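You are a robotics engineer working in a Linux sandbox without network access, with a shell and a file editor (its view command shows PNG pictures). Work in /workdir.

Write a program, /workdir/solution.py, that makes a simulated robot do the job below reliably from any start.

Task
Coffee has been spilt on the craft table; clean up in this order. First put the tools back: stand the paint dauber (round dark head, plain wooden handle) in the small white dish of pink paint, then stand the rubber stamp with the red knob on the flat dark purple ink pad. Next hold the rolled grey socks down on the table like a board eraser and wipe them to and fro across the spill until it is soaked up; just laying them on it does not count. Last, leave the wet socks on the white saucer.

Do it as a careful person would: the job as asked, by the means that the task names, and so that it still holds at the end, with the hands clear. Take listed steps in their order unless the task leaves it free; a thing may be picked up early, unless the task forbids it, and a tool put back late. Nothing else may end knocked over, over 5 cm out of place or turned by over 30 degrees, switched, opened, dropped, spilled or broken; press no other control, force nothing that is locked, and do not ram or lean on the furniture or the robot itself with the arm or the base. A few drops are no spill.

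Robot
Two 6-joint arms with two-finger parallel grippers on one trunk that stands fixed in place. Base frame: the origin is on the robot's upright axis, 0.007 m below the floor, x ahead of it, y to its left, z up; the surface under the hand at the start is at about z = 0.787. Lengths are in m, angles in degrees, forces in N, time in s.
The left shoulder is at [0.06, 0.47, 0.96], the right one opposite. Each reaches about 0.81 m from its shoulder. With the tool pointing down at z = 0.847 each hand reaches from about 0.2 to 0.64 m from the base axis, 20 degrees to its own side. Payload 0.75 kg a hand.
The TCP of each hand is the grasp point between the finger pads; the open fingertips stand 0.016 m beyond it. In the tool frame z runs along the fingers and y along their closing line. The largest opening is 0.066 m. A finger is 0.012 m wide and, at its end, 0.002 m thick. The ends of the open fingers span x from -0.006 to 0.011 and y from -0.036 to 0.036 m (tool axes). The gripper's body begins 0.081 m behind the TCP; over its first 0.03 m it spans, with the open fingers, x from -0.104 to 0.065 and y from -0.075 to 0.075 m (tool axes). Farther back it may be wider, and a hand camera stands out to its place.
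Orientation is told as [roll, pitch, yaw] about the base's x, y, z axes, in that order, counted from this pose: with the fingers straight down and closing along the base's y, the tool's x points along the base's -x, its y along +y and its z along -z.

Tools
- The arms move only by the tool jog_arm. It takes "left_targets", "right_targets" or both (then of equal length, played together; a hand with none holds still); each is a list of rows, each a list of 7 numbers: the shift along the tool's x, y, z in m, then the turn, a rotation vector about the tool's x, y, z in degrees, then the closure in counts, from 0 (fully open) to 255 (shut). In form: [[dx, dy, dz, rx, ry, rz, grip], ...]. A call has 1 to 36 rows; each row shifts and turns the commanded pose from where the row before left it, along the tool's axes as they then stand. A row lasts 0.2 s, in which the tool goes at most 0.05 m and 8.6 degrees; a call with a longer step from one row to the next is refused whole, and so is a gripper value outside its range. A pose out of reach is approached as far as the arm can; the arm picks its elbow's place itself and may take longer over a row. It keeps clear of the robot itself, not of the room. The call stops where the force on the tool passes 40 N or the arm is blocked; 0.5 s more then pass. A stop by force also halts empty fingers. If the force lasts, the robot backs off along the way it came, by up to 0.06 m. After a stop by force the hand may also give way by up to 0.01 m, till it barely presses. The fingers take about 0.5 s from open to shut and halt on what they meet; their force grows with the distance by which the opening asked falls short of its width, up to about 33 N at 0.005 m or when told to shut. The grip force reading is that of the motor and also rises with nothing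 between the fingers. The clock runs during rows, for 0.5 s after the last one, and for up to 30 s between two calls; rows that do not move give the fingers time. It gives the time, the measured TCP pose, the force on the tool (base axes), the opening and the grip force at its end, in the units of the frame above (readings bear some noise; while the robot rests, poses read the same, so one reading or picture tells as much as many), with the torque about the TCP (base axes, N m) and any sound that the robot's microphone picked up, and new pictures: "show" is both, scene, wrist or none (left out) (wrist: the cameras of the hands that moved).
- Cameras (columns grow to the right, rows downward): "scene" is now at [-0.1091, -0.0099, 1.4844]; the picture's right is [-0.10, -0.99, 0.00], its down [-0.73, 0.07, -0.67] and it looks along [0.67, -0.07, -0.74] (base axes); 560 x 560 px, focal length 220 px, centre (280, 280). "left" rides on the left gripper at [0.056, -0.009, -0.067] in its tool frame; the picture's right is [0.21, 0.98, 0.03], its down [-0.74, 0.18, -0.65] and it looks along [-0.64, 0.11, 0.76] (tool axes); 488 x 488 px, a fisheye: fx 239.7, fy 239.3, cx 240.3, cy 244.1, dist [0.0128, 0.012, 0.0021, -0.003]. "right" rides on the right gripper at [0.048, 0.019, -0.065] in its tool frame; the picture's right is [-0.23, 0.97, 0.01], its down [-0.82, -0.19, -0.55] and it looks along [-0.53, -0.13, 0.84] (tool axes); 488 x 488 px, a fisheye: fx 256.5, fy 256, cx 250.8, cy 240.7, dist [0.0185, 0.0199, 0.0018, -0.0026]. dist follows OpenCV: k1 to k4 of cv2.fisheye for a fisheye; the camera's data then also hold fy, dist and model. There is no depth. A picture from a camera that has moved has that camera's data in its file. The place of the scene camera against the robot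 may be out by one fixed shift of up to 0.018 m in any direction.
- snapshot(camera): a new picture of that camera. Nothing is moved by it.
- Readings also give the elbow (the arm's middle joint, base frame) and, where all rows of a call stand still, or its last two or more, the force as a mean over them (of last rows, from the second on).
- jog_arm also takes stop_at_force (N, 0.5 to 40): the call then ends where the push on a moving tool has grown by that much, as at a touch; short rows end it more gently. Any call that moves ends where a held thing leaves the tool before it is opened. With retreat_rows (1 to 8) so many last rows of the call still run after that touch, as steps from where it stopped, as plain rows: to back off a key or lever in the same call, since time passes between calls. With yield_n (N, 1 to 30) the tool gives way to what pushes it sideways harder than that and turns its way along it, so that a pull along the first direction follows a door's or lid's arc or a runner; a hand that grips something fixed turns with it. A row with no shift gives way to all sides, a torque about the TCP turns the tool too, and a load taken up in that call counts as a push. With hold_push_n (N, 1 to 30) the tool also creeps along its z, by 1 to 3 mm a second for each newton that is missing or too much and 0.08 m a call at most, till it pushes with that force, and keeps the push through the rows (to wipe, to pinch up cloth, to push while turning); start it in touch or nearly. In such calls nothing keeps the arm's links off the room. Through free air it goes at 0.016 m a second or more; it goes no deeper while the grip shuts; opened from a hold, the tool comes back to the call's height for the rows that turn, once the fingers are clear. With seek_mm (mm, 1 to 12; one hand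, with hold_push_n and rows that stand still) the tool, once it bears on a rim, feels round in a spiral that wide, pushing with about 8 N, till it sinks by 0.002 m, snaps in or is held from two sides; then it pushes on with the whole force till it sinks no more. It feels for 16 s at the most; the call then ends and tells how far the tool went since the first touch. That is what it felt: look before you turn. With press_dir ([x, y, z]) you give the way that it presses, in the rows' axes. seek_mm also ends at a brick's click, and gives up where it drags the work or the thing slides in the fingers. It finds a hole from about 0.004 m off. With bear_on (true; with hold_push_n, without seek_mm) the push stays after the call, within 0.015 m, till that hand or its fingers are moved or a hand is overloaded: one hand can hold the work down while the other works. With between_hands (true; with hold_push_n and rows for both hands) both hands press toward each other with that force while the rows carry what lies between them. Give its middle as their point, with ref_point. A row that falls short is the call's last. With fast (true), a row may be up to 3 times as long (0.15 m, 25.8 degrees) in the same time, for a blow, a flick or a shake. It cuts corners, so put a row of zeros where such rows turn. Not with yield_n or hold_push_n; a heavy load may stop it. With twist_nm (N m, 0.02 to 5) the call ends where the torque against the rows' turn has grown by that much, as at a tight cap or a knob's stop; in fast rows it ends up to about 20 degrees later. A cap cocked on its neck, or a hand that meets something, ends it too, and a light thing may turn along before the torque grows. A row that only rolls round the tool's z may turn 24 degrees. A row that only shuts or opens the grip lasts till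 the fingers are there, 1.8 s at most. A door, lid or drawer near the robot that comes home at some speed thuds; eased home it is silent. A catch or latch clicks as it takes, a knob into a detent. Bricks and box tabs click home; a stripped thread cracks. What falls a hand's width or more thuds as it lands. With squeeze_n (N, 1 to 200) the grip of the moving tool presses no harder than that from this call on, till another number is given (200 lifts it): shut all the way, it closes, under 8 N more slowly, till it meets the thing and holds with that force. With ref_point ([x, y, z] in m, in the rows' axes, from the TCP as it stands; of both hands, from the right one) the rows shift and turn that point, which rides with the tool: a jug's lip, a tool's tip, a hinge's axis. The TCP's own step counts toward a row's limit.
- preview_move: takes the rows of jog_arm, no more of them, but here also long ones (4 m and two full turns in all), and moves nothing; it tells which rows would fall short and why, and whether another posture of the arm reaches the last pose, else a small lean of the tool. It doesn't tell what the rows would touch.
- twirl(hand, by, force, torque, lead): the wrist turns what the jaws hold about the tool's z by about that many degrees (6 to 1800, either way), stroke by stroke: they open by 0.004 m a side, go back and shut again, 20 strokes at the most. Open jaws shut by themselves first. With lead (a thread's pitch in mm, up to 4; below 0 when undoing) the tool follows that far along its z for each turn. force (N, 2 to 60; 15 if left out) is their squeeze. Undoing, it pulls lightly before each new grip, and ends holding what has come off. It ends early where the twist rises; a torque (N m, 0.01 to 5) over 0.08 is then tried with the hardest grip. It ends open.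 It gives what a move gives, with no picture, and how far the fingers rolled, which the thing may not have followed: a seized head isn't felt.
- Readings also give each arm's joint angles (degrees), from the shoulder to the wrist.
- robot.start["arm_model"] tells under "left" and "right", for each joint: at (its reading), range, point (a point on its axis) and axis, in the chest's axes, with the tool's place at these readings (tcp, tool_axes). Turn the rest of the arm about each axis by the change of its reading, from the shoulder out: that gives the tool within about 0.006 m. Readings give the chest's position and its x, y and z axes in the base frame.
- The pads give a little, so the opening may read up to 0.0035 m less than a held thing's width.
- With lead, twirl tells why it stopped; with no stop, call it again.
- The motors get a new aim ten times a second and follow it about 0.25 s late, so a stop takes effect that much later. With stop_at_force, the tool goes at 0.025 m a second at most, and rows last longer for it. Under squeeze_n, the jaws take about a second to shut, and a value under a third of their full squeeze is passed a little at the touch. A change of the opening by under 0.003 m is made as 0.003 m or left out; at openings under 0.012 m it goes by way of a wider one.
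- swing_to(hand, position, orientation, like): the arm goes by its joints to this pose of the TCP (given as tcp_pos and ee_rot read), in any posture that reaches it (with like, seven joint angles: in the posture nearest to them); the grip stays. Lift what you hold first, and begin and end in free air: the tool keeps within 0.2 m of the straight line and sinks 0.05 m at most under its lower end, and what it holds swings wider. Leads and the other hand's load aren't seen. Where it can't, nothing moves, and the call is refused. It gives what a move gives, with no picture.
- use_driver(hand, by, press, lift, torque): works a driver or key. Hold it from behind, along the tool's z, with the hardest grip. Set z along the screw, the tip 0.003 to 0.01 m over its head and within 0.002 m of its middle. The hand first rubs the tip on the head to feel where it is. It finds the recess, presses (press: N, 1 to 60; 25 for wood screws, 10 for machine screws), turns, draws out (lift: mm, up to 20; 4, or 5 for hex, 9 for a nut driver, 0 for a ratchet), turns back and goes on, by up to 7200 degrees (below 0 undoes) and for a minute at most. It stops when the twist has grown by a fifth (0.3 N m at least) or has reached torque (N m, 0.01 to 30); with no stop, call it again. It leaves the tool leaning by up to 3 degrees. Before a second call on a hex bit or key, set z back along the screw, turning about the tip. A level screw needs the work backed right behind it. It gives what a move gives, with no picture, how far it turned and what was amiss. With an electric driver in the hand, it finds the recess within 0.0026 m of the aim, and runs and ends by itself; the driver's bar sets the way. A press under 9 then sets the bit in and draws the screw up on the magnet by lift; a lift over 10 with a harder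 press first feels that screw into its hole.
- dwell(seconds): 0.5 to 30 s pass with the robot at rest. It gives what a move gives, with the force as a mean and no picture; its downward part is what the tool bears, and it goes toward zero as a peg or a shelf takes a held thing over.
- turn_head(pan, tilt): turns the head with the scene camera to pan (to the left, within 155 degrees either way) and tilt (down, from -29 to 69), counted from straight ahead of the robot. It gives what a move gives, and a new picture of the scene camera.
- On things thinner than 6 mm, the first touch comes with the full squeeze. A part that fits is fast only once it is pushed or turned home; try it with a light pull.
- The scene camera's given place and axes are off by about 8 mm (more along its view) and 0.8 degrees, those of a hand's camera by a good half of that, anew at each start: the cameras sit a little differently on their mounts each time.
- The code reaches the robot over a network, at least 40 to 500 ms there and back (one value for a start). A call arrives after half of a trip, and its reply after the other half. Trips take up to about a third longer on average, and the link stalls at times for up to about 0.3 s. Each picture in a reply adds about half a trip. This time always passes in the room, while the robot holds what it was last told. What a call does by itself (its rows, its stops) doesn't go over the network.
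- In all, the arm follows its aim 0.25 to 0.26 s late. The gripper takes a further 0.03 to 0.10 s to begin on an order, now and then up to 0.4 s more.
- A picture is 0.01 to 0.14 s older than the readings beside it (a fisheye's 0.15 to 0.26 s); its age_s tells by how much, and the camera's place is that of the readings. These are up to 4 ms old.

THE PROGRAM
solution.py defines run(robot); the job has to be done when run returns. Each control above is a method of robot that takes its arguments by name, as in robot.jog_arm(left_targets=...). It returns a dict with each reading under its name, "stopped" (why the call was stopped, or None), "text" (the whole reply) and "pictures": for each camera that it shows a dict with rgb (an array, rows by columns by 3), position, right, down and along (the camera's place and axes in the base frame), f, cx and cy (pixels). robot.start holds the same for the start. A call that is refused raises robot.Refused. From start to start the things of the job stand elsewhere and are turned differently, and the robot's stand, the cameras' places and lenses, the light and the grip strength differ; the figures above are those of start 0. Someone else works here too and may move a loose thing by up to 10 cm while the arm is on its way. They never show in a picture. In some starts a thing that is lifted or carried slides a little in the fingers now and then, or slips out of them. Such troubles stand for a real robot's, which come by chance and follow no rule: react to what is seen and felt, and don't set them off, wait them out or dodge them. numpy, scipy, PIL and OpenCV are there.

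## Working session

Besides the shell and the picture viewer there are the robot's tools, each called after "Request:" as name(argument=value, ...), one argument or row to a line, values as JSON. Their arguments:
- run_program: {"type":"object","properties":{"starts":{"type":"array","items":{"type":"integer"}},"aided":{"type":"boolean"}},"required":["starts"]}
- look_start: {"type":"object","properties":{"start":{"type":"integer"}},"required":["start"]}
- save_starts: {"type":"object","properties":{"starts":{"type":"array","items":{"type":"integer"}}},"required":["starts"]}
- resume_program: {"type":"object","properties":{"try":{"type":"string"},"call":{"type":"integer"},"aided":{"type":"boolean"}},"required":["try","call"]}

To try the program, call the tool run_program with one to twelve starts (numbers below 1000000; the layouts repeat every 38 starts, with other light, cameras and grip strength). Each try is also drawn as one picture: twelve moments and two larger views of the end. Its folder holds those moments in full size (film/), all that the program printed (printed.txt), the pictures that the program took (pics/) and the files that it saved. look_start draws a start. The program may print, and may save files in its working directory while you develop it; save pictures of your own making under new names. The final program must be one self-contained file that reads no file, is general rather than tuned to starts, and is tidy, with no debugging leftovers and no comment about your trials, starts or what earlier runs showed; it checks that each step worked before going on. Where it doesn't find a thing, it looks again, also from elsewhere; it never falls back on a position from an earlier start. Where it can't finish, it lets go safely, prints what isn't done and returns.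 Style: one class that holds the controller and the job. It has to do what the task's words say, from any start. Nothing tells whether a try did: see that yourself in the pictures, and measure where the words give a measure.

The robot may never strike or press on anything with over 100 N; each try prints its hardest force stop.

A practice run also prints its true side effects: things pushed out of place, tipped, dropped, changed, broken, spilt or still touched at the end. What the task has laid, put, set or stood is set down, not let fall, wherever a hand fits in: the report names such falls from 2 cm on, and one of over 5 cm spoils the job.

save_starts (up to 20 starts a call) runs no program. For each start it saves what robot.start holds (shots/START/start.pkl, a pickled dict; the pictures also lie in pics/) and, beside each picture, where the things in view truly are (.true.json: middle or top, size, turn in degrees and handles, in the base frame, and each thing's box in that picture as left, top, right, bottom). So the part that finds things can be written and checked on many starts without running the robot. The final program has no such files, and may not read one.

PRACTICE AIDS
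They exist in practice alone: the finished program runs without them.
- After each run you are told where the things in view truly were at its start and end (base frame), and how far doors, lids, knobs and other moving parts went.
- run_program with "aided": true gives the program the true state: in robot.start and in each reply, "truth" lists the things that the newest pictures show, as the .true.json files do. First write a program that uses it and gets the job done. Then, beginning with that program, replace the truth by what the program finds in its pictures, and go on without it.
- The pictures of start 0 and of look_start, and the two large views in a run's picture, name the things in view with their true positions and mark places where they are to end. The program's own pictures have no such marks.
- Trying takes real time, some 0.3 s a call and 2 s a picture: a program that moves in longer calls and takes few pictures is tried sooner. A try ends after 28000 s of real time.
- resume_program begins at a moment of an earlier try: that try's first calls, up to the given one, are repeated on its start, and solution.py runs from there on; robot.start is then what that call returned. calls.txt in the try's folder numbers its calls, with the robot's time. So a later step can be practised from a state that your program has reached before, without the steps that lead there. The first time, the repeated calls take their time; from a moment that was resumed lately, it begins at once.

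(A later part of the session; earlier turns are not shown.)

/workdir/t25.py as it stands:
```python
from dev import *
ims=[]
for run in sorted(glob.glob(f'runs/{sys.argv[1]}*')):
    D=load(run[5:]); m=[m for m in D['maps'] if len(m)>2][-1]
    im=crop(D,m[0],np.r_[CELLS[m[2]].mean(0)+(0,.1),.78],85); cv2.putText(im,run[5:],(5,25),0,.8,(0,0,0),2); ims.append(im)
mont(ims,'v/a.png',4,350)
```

```bash
cd /workdir && python t25.py 019 2>&1 | tail -5; cat build.sh; cat debug_tail.py | head -120
```

```text
#!/bin/bash
# ./build.sh [extra files appended]
cd /workdir && cat src/[a-z]_*.py "$@" > solution.py && python3 -c "import ast;ast.parse(open('solution.py').read())" && wc -l solution.py


# ================= development only
def run(robot):
    import pickle, time, traceback
    np.set_printoptions(precision=3, suppress=True, linewidth=220)
    TN = {'dauber':'paint dauber','stamp':'rubber stamp','socks':'rolled socks','dish':'dish of pink paint','pad':'ink pad','saucer':'saucer'}
    out = open('trace.txt', 'w'); log = []; truth = {}; depth = [0]; maps = []
    def say(*a): print(' ' * depth[0], *a, file=out, flush=True)
    def note(r, what):
        for t in r.get('truth', []):
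            if not (t['name'] == 'rubber stamp' and t['centre'][1] < -.6): truth[t['name']] = t
        log.append(dict(what=what, r={k: v for k, v in r.items() if k not in ('pictures', 'truth')}, truth=dict(truth),
                        pics={c: {k: v for k, v in p.items() if k != 'rgb'} for c, p in (r.get('pictures') or {}).items()}))
    class Proxy:
        start = robot.start; Refused = robot.Refused
        def __getattr__(s, n):
            def call(**kw):
                r = getattr(robot, n)(**kw); note(r, n)
                extra = [l for l in r['text'].split('\n') if not l.startswith(('left_','right_','chest','head','time','right joints','left joints','stops so far','stopped in'))]
                if n != 'snapshot' and (r['stopped'] or extra): say('!!', len(log) - 1, n, r['stopped'], extra)
                return r
            return call
    note(robot.start, 'start')
    job = TableCleaner(Proxy())
    def fmt(x):
        if isinstance(x, SimpleNamespace) and hasattr(x, 'foot'):
            t = truth.get(TN[x.name]); e = ''
            if t: e = f" err {((x.foot - [*t['centre'][:2], t['foot_top_z'][0]]) * 1000).round()} truetilt {t['tilt']}"
            return f"<{x.name} {x.foot} m{x.match:.2f} v{x.in_view:.2f} lean {lean_of(x):.0f} yaw {bearing(x.axes[:, 0]):.0f}{e}>"
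        if isinstance(x, (SimpleNamespace, dict)): return '.'
        if isinstance(x, np.ndarray): return str(x) if x.size < 7 else f'arr{x.shape}'
        if isinstance(x, (list, tuple)): return '(' + ' '.join(map(fmt, x)) + ')'
        return str(x)
    def trace(name, enter):
        f = getattr(job, name)
        def g(*a, **k):
            if enter: say(f"#{len(log) - 1} t{job.reading['time']} > {name}", *map(fmt, a))
            depth[0] += 1
            try: r = f(*a, **k)
            except Exception as e: say('xx', name, repr(e)); raise
            finally: depth[0] -= 1
            if name == 'follow':
                h = a[0]; arm = job.arms[h]
                say(f"#{len(log) - 1} {h[0]} to {arm.goal} miss {((job.pose(h) - arm.goal)[:3] * 1000).round(1)} play {arm.play.round(1)} bias {arm.bias.round(2)} F{length(np.array(job.reading[h + '_ft_force'])):.0f} op {job.opening(h)}")
            elif name == 'update_things':
                say(f"#{len(log) - 1} scene", *[f"{n[:3]}:{s}" + (f"{job.things[n].match:.2f}" if s in ('there', 'moved') else '') for n, s in r.items()]); [say('    ', fmt(job.things[n])) for n, s in r.items() if s == 'moved']
            elif name == 'update_table':
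                say('wet', job.wet.sum(), 'of', job.spill.sum()); maps.append((len(log) - 1, job.wet, job.spill, job.clutter, job.free, dict(job.things)))
            elif name == 'plan_strokes':
                say('strokes', fmt(r)); maps.append((len(log) - 1, [s.copy() for s in r]))
            elif name == 'check_hold': say(f'#{len(log) - 1} held', fmt(job.held_thing()), 'tilt', round(job.held.tilt), job.held.foot)
            elif not enter: say(f"#{len(log) - 1} {name} =", fmt(r))
            return r
        setattr(job, name, g)
    for n in 'survey pick deliver wipe lower_to_touch let_go set_grip search_with_hands put_by'.split():
        if hasattr(job, n): trace(n, True)
    for n in 'follow update_things update_table sight sight_again plan_pick plan_strokes check_hold'.split(): trace(n, False)
    try:
        globals().get('EXPERIMENT', lambda j, say, truth: j.run())(job, say, truth)
    except Exception:
        traceback.print_exc(); say(traceback.format_exc())
    finally:
        say('mounts', {h: a.mount for h, a in job.arms.items()}, 'cpu', time.process_time(), 'time', job.reading['time'])
        pickle.dump(dict(log=log, maps=maps, gains=job.gains, mounts={h: a.mount for h, a in job.arms.items()}), open('log.pkl', 'wb'))
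```

View /workdir/v/a.png

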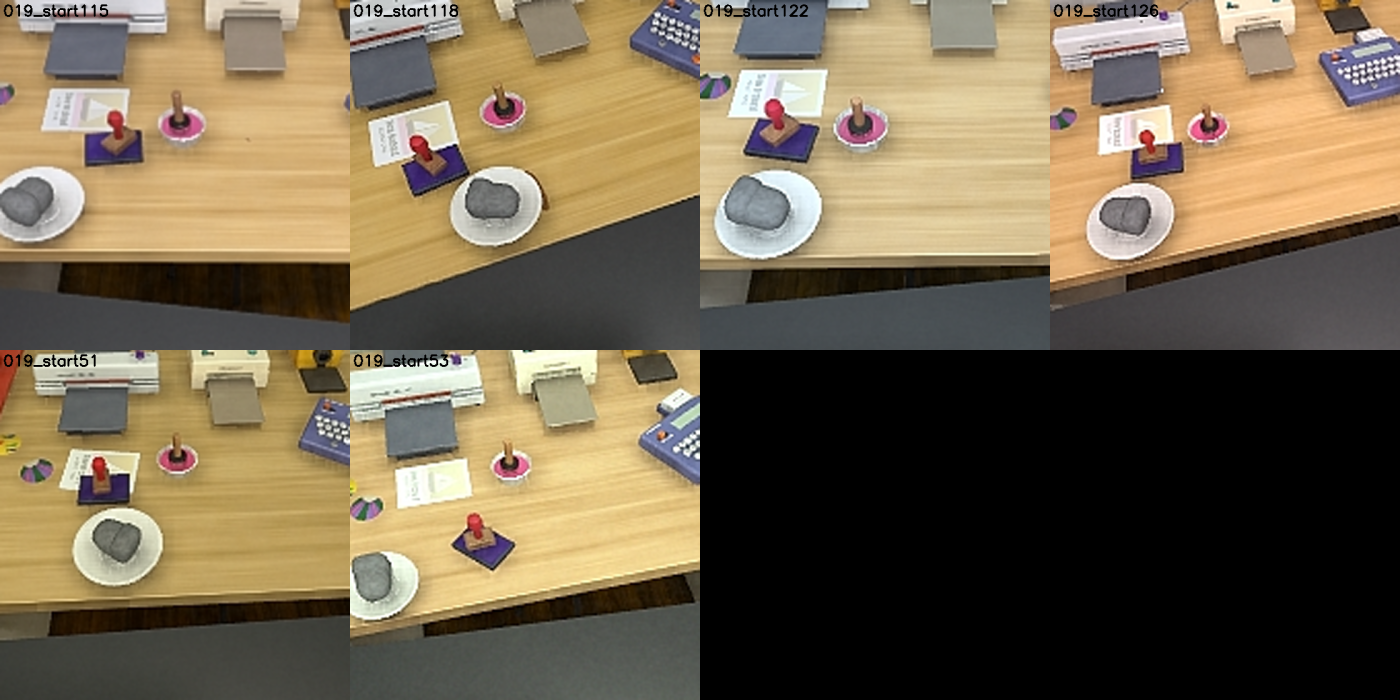

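```bash
cd /workdir && cat src/a_shapes.py src/b_vision.py | head -420
```

```text
"""Clean the craft table: put the dauber and the stamp back, wipe up the coffee, leave the socks on the saucer.

The scene camera maps the table. Every grasp and every set-down is then steered by the hand's own camera,
which fits the outline of a simple solid model to the thing's colour. What no single arm can carry all the
way is set down on a free spot and taken up again by the other arm.
"""
from contextlib import suppress
from itertools import product
from types import SimpleNamespace

import cv2
import numpy as np
from scipy import ndimage
from scipy.optimize import least_squares
from scipy.spatial.transform import Rotation

UP = np.array([0.0, 0.0, 1.0])
ROUGH_TABLE_Z = 0.78
ZONE_LOW, ZONE_HIGH = np.array([0.18, -0.85]), np.array([0.76, 0.6])
WORK_MIDDLE, WORK_HALF_SIZE = np.array([0.42, -0.12]), np.array([0.26, 0.48])
CELL = 0.005
CELLS = np.stack(np.meshgrid(*(np.arange(a, b, CELL) for a, b in zip(ZONE_LOW, ZONE_HIGH)), indexing="ij"), -1)


# ---------------------------------------------------------------- small geometry

def turn(order, angles):
    """Rotation matrices from Euler angles in degrees, for any leading shape."""
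    angles = np.asarray(angles, float)
    lead = angles.shape if len(order) == 1 else angles.shape[:-1]
    return Rotation.from_euler(order, angles.reshape(-1, len(order)), degrees=True).as_matrix().reshape(*lead, 3, 3)


def spin(vector):
    return Rotation.from_rotvec(vector).as_matrix()


def spin_of(matrix):
    return Rotation.from_matrix(matrix).as_rotvec()


def length(vectors):
    return np.linalg.norm(vectors, axis=-1)


def unit(vectors):
    return vectors / np.maximum(length(vectors), 1e-9)[..., None]


def bearing(vectors):
    return np.degrees(np.arctan2(vectors[..., 1], vectors[..., 0]))


def wrap(angle, period=360):
    return (angle + period / 2) % period - period / 2


def at_height(xy, z):
    xy = np.asarray(xy, float)[..., :2]
    return np.concatenate([xy, np.broadcast_to(z, xy.shape[:-1])[..., None]], -1)


def ramp(value, zero, one):
    return np.clip((value - zero) / (one - zero), 0, 1)


def lookup(grid, points):
    """Values of a flat or a spatial map of the table at the given points."""
    index = (points[..., :grid.ndim] - at_height(ZONE_LOW, ROUGH_TABLE_Z)[:grid.ndim]) / CELL
    return ndimage.map_coordinates(grid.astype(np.float32), np.moveaxis(index, -1, 0), order=1, mode="nearest")


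# ---------------------------------------------------------------- the things, as convex parts standing on z = 0

def lathe(*profile, sides=20):
    """Corners of a solid of revolution from (radius, height) pairs in mm."""
    angles = np.arange(sides) * 2 * np.pi / sides
    return np.array([(r * np.cos(a), r * np.sin(a), z) for r, z in profile for a in angles]) / 1000


def block(half_x, half_y, bottom, top):
    return np.array([(x, y, z) for x in (-half_x, half_x) for y in (-half_y, half_y) for z in (bottom, top)]) / 1000


def pillow(centre, half_sizes, power):
    ball = lathe(*((np.cos(a), np.sin(a)) for a in np.linspace(-1.35, 1.35, 8)), sides=16)
    ball /= (np.abs(ball) ** power).sum(1, keepdims=True) ** (1 / power)
    return (ball * half_sizes + centre) / 1000


def shape(colour, coloured, others=(), masking=(), window=None, is_round=True, size_spread=0.02, lean_spread=1.5, **facts):
    """`coloured` parts show the colour, `masking` parts hide some of it, and it is seen through the `window`."""
    corners = np.vstack(coloured)
    centre = (corners.min(0) + corners.max(0)) / 2
    return SimpleNamespace(colour=colour, coloured=coloured, masking=masking, window=window, is_round=is_round,
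                           body=[*coloured, *masking, *others], centre=centre, size_spread=size_spread, lean_spread=lean_spread,
                           extent=length(corners - centre).max(), **facts)


SHAPES = {
    "dauber": shape("black", [lathe((20, 21), (20, 25.5), (18, 28))],
                    masking=[lathe((8, 28), (8, 85)), lathe((18, 0), (18.5, 21))],
                    lean_spread=4, grip_height=0.06, grip_width=(0.006, 0.024), most_tilt=65, home="dish",
                    flanks=[((18.5, 2), (18.5, 19)), ((8, 36), (8, 57)), ((8, 61), (8, 82))],
                    rims=[(18, 0, -1), (19.5, 21, 0), (19, 27.5, 1), (7.5, 85, 1)],
                    bands={"dark": [(19.5, 24.5, 0)], "tan": [(18, 15, 0), (7, 50, 0), (7, 64, 0), (7, 78, 0)]}),
    "stamp": shape("red", [lathe((6, 42), (13.5, 56), (11, 68.5), (1, 72)), lathe((7.2, 23), (6, 43))],
                   others=[lathe((31, 0), (31, 23))],
                   lean_spread=4, grip_height=0.052, grip_width=(0.006, 0.032), most_tilt=65, home="pad",
                   flanks=[((7, 29), (6, 41)), ((7, 44), (13, 55)), ((13.3, 57), (11.3, 67))], rims=[(11, 69, 1)],
                   bands={"red": [(5, 36, 0), (9, 50, 0), (11, 58, 0), (9, 65, 0)]}),
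    "socks": shape("grey", [pillow((-19, 0, 28), (20, 30, 21), 3.5), pillow((1, 0, 23), (39.7, 27.7, 19.5), 3)],
                   is_round=False, size_spread=0.03,
                   lean_spread=0.3, grip_height=0.035, grip_width=(0.015, 0.062), most_tilt=35, home="saucer"),
    "dish": shape("pink", [lathe((36.5, 15), (30, 17))], others=[lathe((34, 0), (42, 25))], window=lathe((41, 26)),
                  seat=0.006, leeway=0.018),
    "pad": shape("purple", [block(45, 30, 14, 15)], others=[block(50, 35, 0, 14)], is_round=False,
                 seat=0.015, leeway=0.018),
    "saucer": shape("white", [lathe((73, 17), (73, 20), (40, 3), sides=32)], size_spread=0.06,
                    seat=0.008, leeway=0.03),
}
TOOLS = ("dauber", "stamp")
ERRANDS = (*TOOLS, "socks")

# ---------------------------------------------------------------- cameras

FISHEYE_RIM = 1.09
FAIR_MATCH, GOOD_MATCH, SURE_MATCH, CLEAN_MATCH = 0.58, 0.7, 0.77, 0.9
SLACKS = np.linspace(-1, 1, 9)
OPEN_HALF = 0.033
# Corners of the +y finger, y counted from its pad: the two of its tip and the far ends of the edges that leave them.
FINGER = np.array([[-2.5, 0, 16], [7.4, 1.4, 16], [-19.9, 4.2, -40], [16.8, 16.4, -25]]) / 1000
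FINGER_ROOT = np.array([[-6, 0, -5], [13, 0, -10], [-26, 5, -60], [22, 3, -60], [25, 30, -60], [0, 34, -60]]) / 1000


def white_balance(rgb):
    """Channel gains that make the large pale surfaces of a picture neutral."""
    pixels = cv2.blur(rgb, (5, 5))[::3, ::3].reshape(-1, 3).astype(float)
    tints = np.log(pixels[(pixels.min(1) > 70) & (pixels.max(1) < 245)])
    tints -= tints.mean(1, keepdims=True)
    cast = np.zeros(3)
    for width in (0.2, 0.12, 0.08):
        pale = tints[np.abs(tints - cast).max(1) < width]
        if len(pale) > 50:
            cast = np.median(pale, 0)
    return np.exp(-cast)


def camera_of(picture):
    axes = np.array([picture["right"], picture["down"], picture["along"]], float).T
    return SimpleNamespace(rgb=np.ascontiguousarray(picture["rgb"], np.uint8), eye=np.array(picture["position"], float),
                           axes=spin(spin_of(axes)), centre=np.array([picture["cx"], picture["cy"]]),
                           focal=np.array([picture["f"], picture.get("fy", picture["f"])]),
                           lens=np.array(picture["dist"]) if picture.get("model") == "fisheye" else None)


def lens_stretch(view, angle):
    return np.polyval([*view.lens[::-1], 1], np.minimum(angle, 1.3) ** 2)


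def project(view, points):
    local = (points - view.eye) @ view.axes
    if view.lens is None:
        flat = local[..., :2] / np.maximum(local[..., 2:], 0.01)
    else:
        angle = np.arctan2(length(local[..., :2]), local[..., 2])
        flat = unit(local[..., :2]) * (angle * lens_stretch(view, angle))[..., None]
    return flat * view.focal + view.centre


def pixel_rays(view):
    flat = (np.moveaxis(np.indices(view.rgb.shape[:2])[::-1], 0, -1) - view.centre) / view.focal
    if view.lens is None:
        return unit(at_height(flat, 1.0)) @ view.axes.T
    angle = radius = length(flat)
    for _ in range(5):
        angle = radius / lens_stretch(view, angle)
    return at_height(unit(flat) * np.sin(angle)[..., None], np.cos(angle)) @ view.axes.T


def meet_level(view, rays, z):
    return view.eye + rays * ((z - view.eye[2]) / np.minimum(rays[..., 2:], -0.02))


def in_zone(points):
    return ((points[..., :2] > ZONE_LOW) & (points[..., :2] < ZONE_HIGH)).all(-1)


def sample(image, pixels):
    return ndimage.map_coordinates(image.astype(np.float32), [pixels[..., 1], pixels[..., 0]], order=1)


def mount_error(picture, tcp, tool):
    """Where a hand camera truly sits against its stated place (tool axes), from the edges of its open fingers."""
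    view = camera_of(picture)
    view.eye, view.axes = tool.T @ (view.eye - tcp), tool.T @ view.axes
    brightness = cv2.GaussianBlur(view.rgb, (0, 0), 1).max(2) / 100
    edges = ((FINGER[0], FINGER[2], (0, -1, 0), 16), (FINGER[1], FINGER[3], (0.7, 0.7, 0), 16),
             (FINGER[0], FINGER[1] * (1, 0, 1), (0, -1, 0), 4))
    points = np.vstack([np.linspace(a, b, 2 * n + 1)[1::2] for a, b, _, n in edges]) + (0, OPEN_HALF, 0)
    outward = np.vstack([[normal] * n for _, _, normal, n in edges])
    points, outward = (np.vstack([v, v * (1, -1, 1)]) for v in (points, outward))
    best = np.zeros(3)
    for count, step, width in ((9, 0.002, 0.0016), (3, 0.001, 0.001), (3, 0.0004, 0.0006)):
        trials = best + step * (np.indices([2 * count + 1] * 3).reshape(3, -1).T - count)
        outside, inside = (sample(brightness, project(view, points + side * outward - trials[:, None]))
                           for side in (width, -width))
        contrast = np.tanh(outside - inside).mean(1)
        best = trials[contrast.argmax()]
    return best, contrast.max()


def make_view(picture, gain, eye_shift):
    """A picture with its rays and its colours; brightness is counted in units of the table's."""
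    view = camera_of(picture)
    view.eye = view.eye + eye_shift
    view.rays = pixel_rays(view)
    view.hidden = (view.rays @ view.axes[:, 2] < np.cos(FISHEYE_RIM)) & (view.lens is not None)
    rgb = cv2.GaussianBlur(view.rgb.astype(np.float32), (0, 0), 0.4 if view.lens is None else 0.9)
    hue, sat, value = cv2.split(cv2.cvtColor((rgb * gain / 255).astype(np.float32), cv2.COLOR_RGB2HSV))
    view.hue, view.sat = wrap(hue), sat * ramp(rgb.min(2), 252, 235)
    wood = (view.hue > 22) & (view.hue < 50) & (view.sat > 0.25) & (view.sat < 0.56) & (value > 0.2)
    wood &= in_zone(meet_level(view, view.rays, ROUGH_TABLE_Z))
    view.wood_hue, view.wood_sat, level = 34, 0.43, 0.7
    if wood.sum() > 200:
        view.wood_hue, view.wood_sat, level = np.median(view.hue[wood]), np.median(view.sat[wood]), np.percentile(value[wood], 60)
    view.value, view.glare = value / level, ramp(rgb.max(2), 235, 247)
    view.masks = colour_masks(view)
    view.bare = np.minimum(view.masks["wood"] + view.masks["coffee"], 1)
    return view


def colour_masks(view, pixels=..., slack=0):
    """How much each pixel has each colour, from 0 to 1; a slack from -1 to 1 narrows or widens the things' colours."""
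    hue, sat, value = view.hue[pixels], view.sat[pixels], view.value[pixels]
    glaring_wood = view.glare[pixels] * ramp(hue, 17, 23) * ramp(hue, 90, 80) * ramp(sat, 0.13, 0.18) * ramp(sat, 0.6, 0.5)
    brown, pale = ramp(hue, 2, 7) * ramp(hue, 52, 46), ramp(sat, 0.28, 0.17) * (1 - glaring_wood)
    wood = brown * ramp(hue, 17, 23) * ramp(np.abs(sat - view.wood_sat), 0.16, 0.1) * ramp(value, 0.35, 0.45)
    tinged = ramp(sat - 0.12 * np.abs(slack), 0.28, 0.17) * ramp(value, 0.55, 0.4)
    darkness = value * (1 + sat) - 0.1 * slack
    if view.lens is None:
        black = ramp(darkness, 0.92, 0.62)
    else:
        black = ramp(darkness, 0.72, 0.52) * ramp(value * (sat - 0.25), 0.06, 0.02)
    return {
        "black": black,
        "red": ramp(hue - 7 * slack, 13, 9) * ramp(hue, -19, -14) * ramp(sat, 0.4, 0.52) * ramp(value, 0.08, 0.16),
        "pink": ramp(hue - 6 * slack, -2, -10) * ramp(hue, -65, -55) * ramp(sat, 0.22, 0.38) * ramp(value, 0.3, 0.45),
        "purple": ramp(hue, -60, -75) * ramp(hue, -122, -114) * ramp(sat + 0.08 * slack, 0.3, 0.42) * ramp(value, 0.08, 0.16),
        "grey": np.maximum(pale, tinged) * ramp(value, 0.1, 0.2) * ramp(value - 0.33 * np.minimum(slack, 0.4), 1.05, 0.95),
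        "white": pale * ramp(value + 0.25 * slack, 0.7, 0.9),
        "dark": ramp(value * (0.6 + sat), 0.55, 0.4),
        "tan": ramp(hue, -50, -40) * ramp(hue, 80, 68) * ramp(sat, 0.13, 0.21) * ramp(sat, 0.8, 0.72) * ramp(value, 0.3, 0.42),
        "coffee": brown * ramp(sat - view.wood_sat + 0.006 * (view.wood_hue - hue), 0.1, 0.18) * ramp(value, 0.2, 0.3),
        "wood": np.maximum(wood, glaring_wood),
    }


# ---------------------------------------------------------------- finding things

def outline(eye, part):
    """The outline of a convex part on a plane at unit distance from the eye, and that plane's axes."""
    ahead = unit(part.mean(0) - eye)
    frame = np.linalg.svd(ahead[None])[2][[1, 2, 0]]
    frame[2] = ahead
    flat = flatten(unit(part - eye), frame)
    return flat[cv2.convexHull(flat.astype(np.float32), returnPoints=False)[:, 0]], frame


def flatten(rays, frame):
    local = rays @ frame.T
    return local[:, :2] / np.maximum(local[:, 2:], 0.05)


def angle_outside(eye, part, rays):
    """By how much each ray misses a convex part; negative where it hits."""
    corners, frame = outline(eye, part)
    normals = unit((np.roll(corners, -1, 0) - corners)[:, ::-1] * (1, -1))
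    return (flatten(rays, frame) @ normals.T - (normals * corners).sum(1)).max(1)


def silhouette(view, parts, grow=0):
    """The pixels that convex parts (base frame) cover, widened by `grow` pixels."""
    image = np.zeros(view.hidden.shape, np.uint8)
    for part in parts:
        corners, frame = outline(view.eye, part)
        border = np.linspace(corners, np.roll(corners, -1, 0), 8, endpoint=False, axis=1).reshape(-1, 2)
        pixels = project(view, view.eye + at_height(border, 1.0) @ frame)
        cv2.fillPoly(image, [np.round(pixels).astype(np.int32)], 1)
    return cv2.dilate(image, cv2.getStructuringElement(cv2.MORPH_ELLIPSE, (2 * grow + 1,) * 2)) > 0


def thing_at(name, foot, axes, size=1.0, match=0.0, in_view=0.0):
    return SimpleNamespace(name=name, foot=np.array(foot, float), axes=axes, size=size, match=match, in_view=in_view)


def lean_of(thing):
    return np.degrees(np.arccos(np.clip(thing.axes[2, 2], -1, 1)))


def has_fallen(thing):
    return lean_of(thing) > 25


def stands_on(thing, level):
    """Whether a thing is upright on the table at this height, or on something flat that lies there."""
    return lean_of(thing) < 17 and -0.025 < thing.foot[2] - level < 0.04


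def point_of(thing, local):
    return thing.foot + np.asarray(local) @ thing.axes.T


def body_of(thing):
    return [point_of(thing, part * thing.size) for part in SHAPES[thing.name].body]


def colour_gap(form, eye, rays):
    """Angle from each ray to the visible coloured region of a shape, all in the shape's own frame."""
    gap = np.min([angle_outside(eye, part, rays) for part in form.coloured], 0)
    for part in form.masking:
        if (part[:, 2].mean() - form.centre[2]) * (eye[2] - form.centre[2]) > 0:
            gap = np.maximum(gap, -angle_outside(eye, part, rays))
    if form.window is not None:
        gap = np.maximum(gap, angle_outside(eye, form.window, rays))
    return gap


def fit(view, guess, stages=(0.2, 0.07, 0.02)):
    """Move a guessed thing until its outline matches its colour in the view; `match` is their overlap, from 0 to 1."""
    form = SHAPES[guess.name]
    lean_spread = 8 if has_fallen(guess) else form.lean_spread
    height_spread, *turn_spread = (0.0005, 0.3, 0.3, 60) if view.lens is None else (0.012, lean_spread, lean_spread, 7)
    start = point_of(guess, form.centre)
    pixel = 1 / view.focal[0]
    spread = np.array([0.1, 0.1, height_spread, *np.radians(turn_spread), form.size_spread, 0.5 * pixel])

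    def unpack(x):
        x = x * spread
        return start + x[:3], spin([x[3], x[4], 0]) @ spin(x[5] * UP) @ guess.axes, np.exp(x[6]), x[7]

    def gaps(x, rays):
        centre, axes, size, swell = unpack(x)
        return colour_gap(form, (view.eye - centre) @ axes / size + form.centre, rays @ axes) - swell

    def surroundings(x, count):
        """Some of the rays about the thing, with its colour taken as widely as suits the outline best."""
        towards = unpack(x)[0] - view.eye
        radius = np.arctan(form.extent / length(towards))
        rows, columns = np.nonzero(view.rays @ unit(towards) > np.cos(1.5 * radius + 2 * pixel))
        keep = np.random.default_rng(0).permutation(len(rows))[:count]
        index = rows[keep], columns[keep]
        rays, clear = view.rays[index], ~view.hidden[index]
        gap, shades = gaps(x, rays), colour_masks(view, index, SLACKS[:, None])[form.colour]
        inside, seen = gap < 0, (shades > 0.5) & (gap < 0.3 * radius + pixel)
        overlaps = (inside & seen & clear).sum(1) / np.maximum(((inside | seen) & clear).sum(1), 0.25 * inside.sum() + 1)
        best = np.argmax(overlaps - 0.02 * np.abs(SLACKS))
        return SimpleNamespace(rays=rays, clear=clear, gap=gap, radius=radius, seen=shades[best], match=overlaps[best],
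                               in_view=(inside & clear).sum() / max(inside.sum(), 1))

    x = np.zeros(len(spread))
    for softness in stages:
        patch = surroundings(x, int(150 / softness))
        soft = max(softness * patch.radius, 0.6 * pixel)
        near = patch.clear & (np.abs(patch.gap) < 3 * soft)
        if near.sum() < 12:
            return thing_at(guess.name, guess.foot, guess.axes)
        rays, seen, weight = patch.rays[near], patch.seen[near], 25 / np.sqrt(near.sum())
        x = least_squares(lambda x: np.r_[weight * (0.5 - 0.5 * np.tanh(gaps(x, rays) / soft) - seen), x], x,
                          x_scale="jac", ftol=2e-3, max_nfev=12).x
    centre, axes, size, _ = unpack(x)
    patch = surroundings(x, 4000)
    return thing_at(guess.name, centre - axes @ form.centre * size, axes, size, patch.match, patch.in_view)


def from_above(view, image, z):
    """An image laid onto the table's grid at height z; zero where the camera does not see."""
    return sample(image * ~view.hidden, project(view, at_height(CELLS, z)))


def likely_places(view, form, level, allowed):
    """Places at height `level` with a patch of about this shape's colour and size, the likeliest first."""
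    patches = from_above(view, view.masks[form.colour], level + form.centre[2])
    width = 0.55 * form.extent / CELL
    response = ndimage.gaussian_filter(patches, width) - ndimage.gaussian_filter(patches, 1.8 * width)
    peaks = allowed & (response > 0.04) & (response == ndimage.maximum_filter(response, int(3 * width)))
    response *= 0.05 + ndimage.gaussian_filter(from_above(view, view.bare, level), 3 * width) ** 2
    return list(at_height(CELLS[peaks], level)[np.argsort(-response[peaks])[:12 if view.lens is None else 6]])


def bare_around(view, thing):
    """How much of the ring around a thing is bare or wet table."""
    form = SHAPES[thing.name]
    centre = point_of(thing, form.centre)
    off_centre = length(view.rays - unit(centre - view.eye)) * length(centre - view.eye) / form.extent
    ring = (off_centre > 1.2) & (off_centre < 1.9) & ~view.hidden
    return view.bare[ring].mean() if ring.any() else 0.0


def merit(view, thing):
    """Of look-alikes, the one that fits best, stands free and is in easy reach is most likely the job's."""
    remoteness = ramp(length((thing.foot[:2] - WORK_MIDDLE) / WORK_HALF_SIZE), 0.8, 1.6)
    return thing.match + 0.3 * bare_around(view, thing) + 0.2 * thing.in_view - 0.3 * remoteness


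def find(view, name, level, allowed, expected=None):
    """The best match for a thing that rests at height `level` on one of the allowed cells, or None."""
    form = SHAPES[name]
    turns = turn("z", [0] if form.is_round else range(0, 360, 180 if expected else 45))
    turns = turns @ expected.axes if expected else turns
    guesses = [[thing_at(name, place, axes) for axes in turns] for place in likely_places(view, form, level, allowed)]
    found = [fit(view, expected)] if expected else []
    for group in guesses:
        rough = sorted((fit(view, guess, stages=(0.2,)) for guess in group), key=lambda thing: -thing.match)
        found += [fit(view, thing) for thing in rough[:3] if thing.match > 0.5]
    return max((thing for thing in found if thing.match > FAIR_MATCH), key=lambda thing: merit(view, thing), default=None)


def edge_colours(view):
    """A picture's colours on a scale on which a shadow's edge counts little."""
```

```bash
cd /workdir && cat src/a_shapes.py src/b_vision.py | sed -n 420,700p
```

```text
    """A picture's colours on a scale on which a shadow's edge counts little."""
    colours = np.log(cv2.GaussianBlur(view.rgb.astype(np.float32), (0, 0), 1) + 15)
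    return colours - 0.85 * colours.mean(2, keepdims=True)


def flank_curves(eye, flanks, feet, axes):
    """Points along both sides of a round tool, for each foot and axis; a flank joins two (radius, height) pairs in mm."""
    radii, heights = np.array([np.linspace(*flank, 5).T for flank in flanks]).swapaxes(0, 1)[..., None] / 1000
    aside = unit(np.cross(axes, eye - feet))
    return np.hstack([feet + heights * axes + side * radii * aside for side in (1, -1)])


def rim_curves(eye, rims, feet, axes):
    """Points on the near arcs of rims (radius, height, facing), or on the far arc of an end that faces the eye."""
    radii, heights, facing = np.array(rims).T[..., None, None] / 1000
    aside = unit(np.cross(axes, eye - feet))
    faces_eye = facing * (((eye - feet) * axes).sum(-1, keepdims=True) - heights) > 0
    arc = np.linspace(-1, 1, 5)[:, None] + np.pi * faces_eye
    return feet + heights * axes + radii * (np.cos(arc) * np.cross(aside, axes) + np.sin(arc) * aside)


def edge_match(view, colours, form, feet, axes, width):
    """From 0 to 1 for each foot and axis: how well a tool's outline lies on edges and its bands have their colours."""
    def index(pixels):
        return tuple(np.clip(np.round(pixels).astype(int), 0, len(colours) - 1).T[::-1])

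    pose = feet[:, None, None], axes[:, None, None]
    pixels = project(view, np.hstack([flank_curves(view.eye, form.flanks, *pose), rim_curves(view.eye, form.rims, *pose)]))
    across = width * unit(np.gradient(pixels, axis=2))[..., ::-1] * (1, -1)
    one, other = index(pixels + across), index(pixels - across)
    clear, change = ~(view.hidden[one] | view.hidden[other]), length(colours[one] - colours[other])
    match = np.where(clear, change ** 2 / (change ** 2 + 0.035 ** 2), 0.55).mean((0, 1))
    for colour, bands in form.bands.items():
        on_band = index(project(view, rim_curves(view.eye, bands, *pose)))
        match *= 0.4 + 0.6 * np.where(view.hidden[on_band], 0.7, view.masks[colour][on_band]).mean((0, 1))
    return match * ramp(np.abs((unit(feet - view.eye) * axes).sum(-1)), 1.15, 0.9), clear.mean((0, 1))


def trace_fallen(view, name, guess, spread):
    """Fit a fallen tool to the edges in a view by evolving trials about a guess: its centre, its lean and its yaw."""
    form, colours, random = SHAPES[name], edge_colours(view), np.random.default_rng(0)
    trials = guess + spread * random.uniform(-1, 1, (12000, 5))
    for blur in np.geomspace(0.005, 0.0004, 16):
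        frames = turn("yz", trials[:, 3:])
        feet = trials[:, :3] - frames @ form.centre
        width = 1.6 + 0.6 * blur * view.focal[0] / length(guess[:3] - view.eye)
        match, in_view = edge_match(view, colours, form, feet, frames[..., 2], width)
        match -= ramp(trials[:, 3], 105, 200) + 0.05 * ramp(trials[:, 3], 92, 70)
        order = np.argsort(100 * (trials[:, 2] - guess[2]) ** 2 - match)
        base, one, other = trials[order[random.integers(0, 50, (3, 1000))]]
        trials = base + random.uniform(0, 1, (1000, 1)) ** 2 * (one - other)
        trials += blur * random.normal(size=trials.shape) * (0.4, 0.4, 0.3, 700, 700)
    best = order[0]
    return thing_at(name, feet[best], frames[best], 1.0, match[best], in_view[best])


def find_any_way_up(view, name, level, allowed, expected=None):
    """As `find`, in a hand's view, but a tool that is not as expected is also tried lying and propped up."""
    if expected and has_fallen(expected):
        still_lying = refit(view, expected)
        return still_lying if still_lying.match > SURE_MATCH else find_any_way_up(view, name, level, allowed)
    standing = find(view, name, level, allowed, expected)
    standing = standing if standing and stands_on(standing, level) else None
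    if name not in TOOLS or standing and standing.match > (GOOD_MATCH if expected else 0.83):
        return standing
    places = likely_places(view, SHAPES[name], level + 0.027 - SHAPES[name].centre[2], allowed)
    found = [trace_fallen(view, name, np.r_[place[:2], level + 0.022, 80, 0], (0.025, 0.025, 0.008, 28, 180)) for place in places]
    found = [thing for thing in found if has_fallen(thing)] + ([standing] if standing else [])
    return max((thing for thing in found if thing.match > SURE_MATCH), key=lambda thing: thing.match, default=None)


def refit(view, thing):
    if has_fallen(thing):
        guess = np.r_[point_of(thing, SHAPES[thing.name].centre), lean_of(thing), bearing(thing.axes[:, 2])]
        return trace_fallen(view, thing.name, guess, (0.015, 0.015, 0.01, 10, 15))
    return fit(view, thing)


def hide_behind(view, front, name, grow):
    """Blank out where `front` may cover the named thing, but not where that thing's colour shows all the same."""
    view.hidden |= silhouette(view, body_of(front), grow) & (view.masks[SHAPES[name].colour] < 0.5)


def hide_before_table(view):
    """Blank out what shows between the robot and the table's front edge."""
    lit_wood = from_above(view, view.masks["wood"] * (view.value > 0.7), ROUGH_TABLE_Z)
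    top = ndimage.binary_opening(lit_wood > 0.5, iterations=2)
    if top.any():
        behind_edge = np.maximum.accumulate(footprint(CELLS[top]))
        view.hidden |= lookup(behind_edge, meet_level(view, view.rays, ROUGH_TABLE_Z)) < 0.5


def around(point, radius):
    return length(CELLS - point[:2]) < radius


def footprint(part):
    """The cells of the table under a convex part."""
    cells = np.zeros(CELLS.shape[:2], np.uint8)
    corners = np.round((part[:, :2] - ZONE_LOW) / CELL).astype(np.int32)[:, ::-1].copy()
    return cv2.fillConvexPoly(cells, cv2.convexHull(corners), 1) > 0


def distance_from(cells):
    return ndimage.distance_transform_edt(~cells) * CELL if cells.any() else np.ones(cells.shape)


def largest_patch(cells):
    labels, count = ndimage.label(cells)
    return labels == 1 + np.bincount(labels.ravel())[1:].argmax() if count else cells
```

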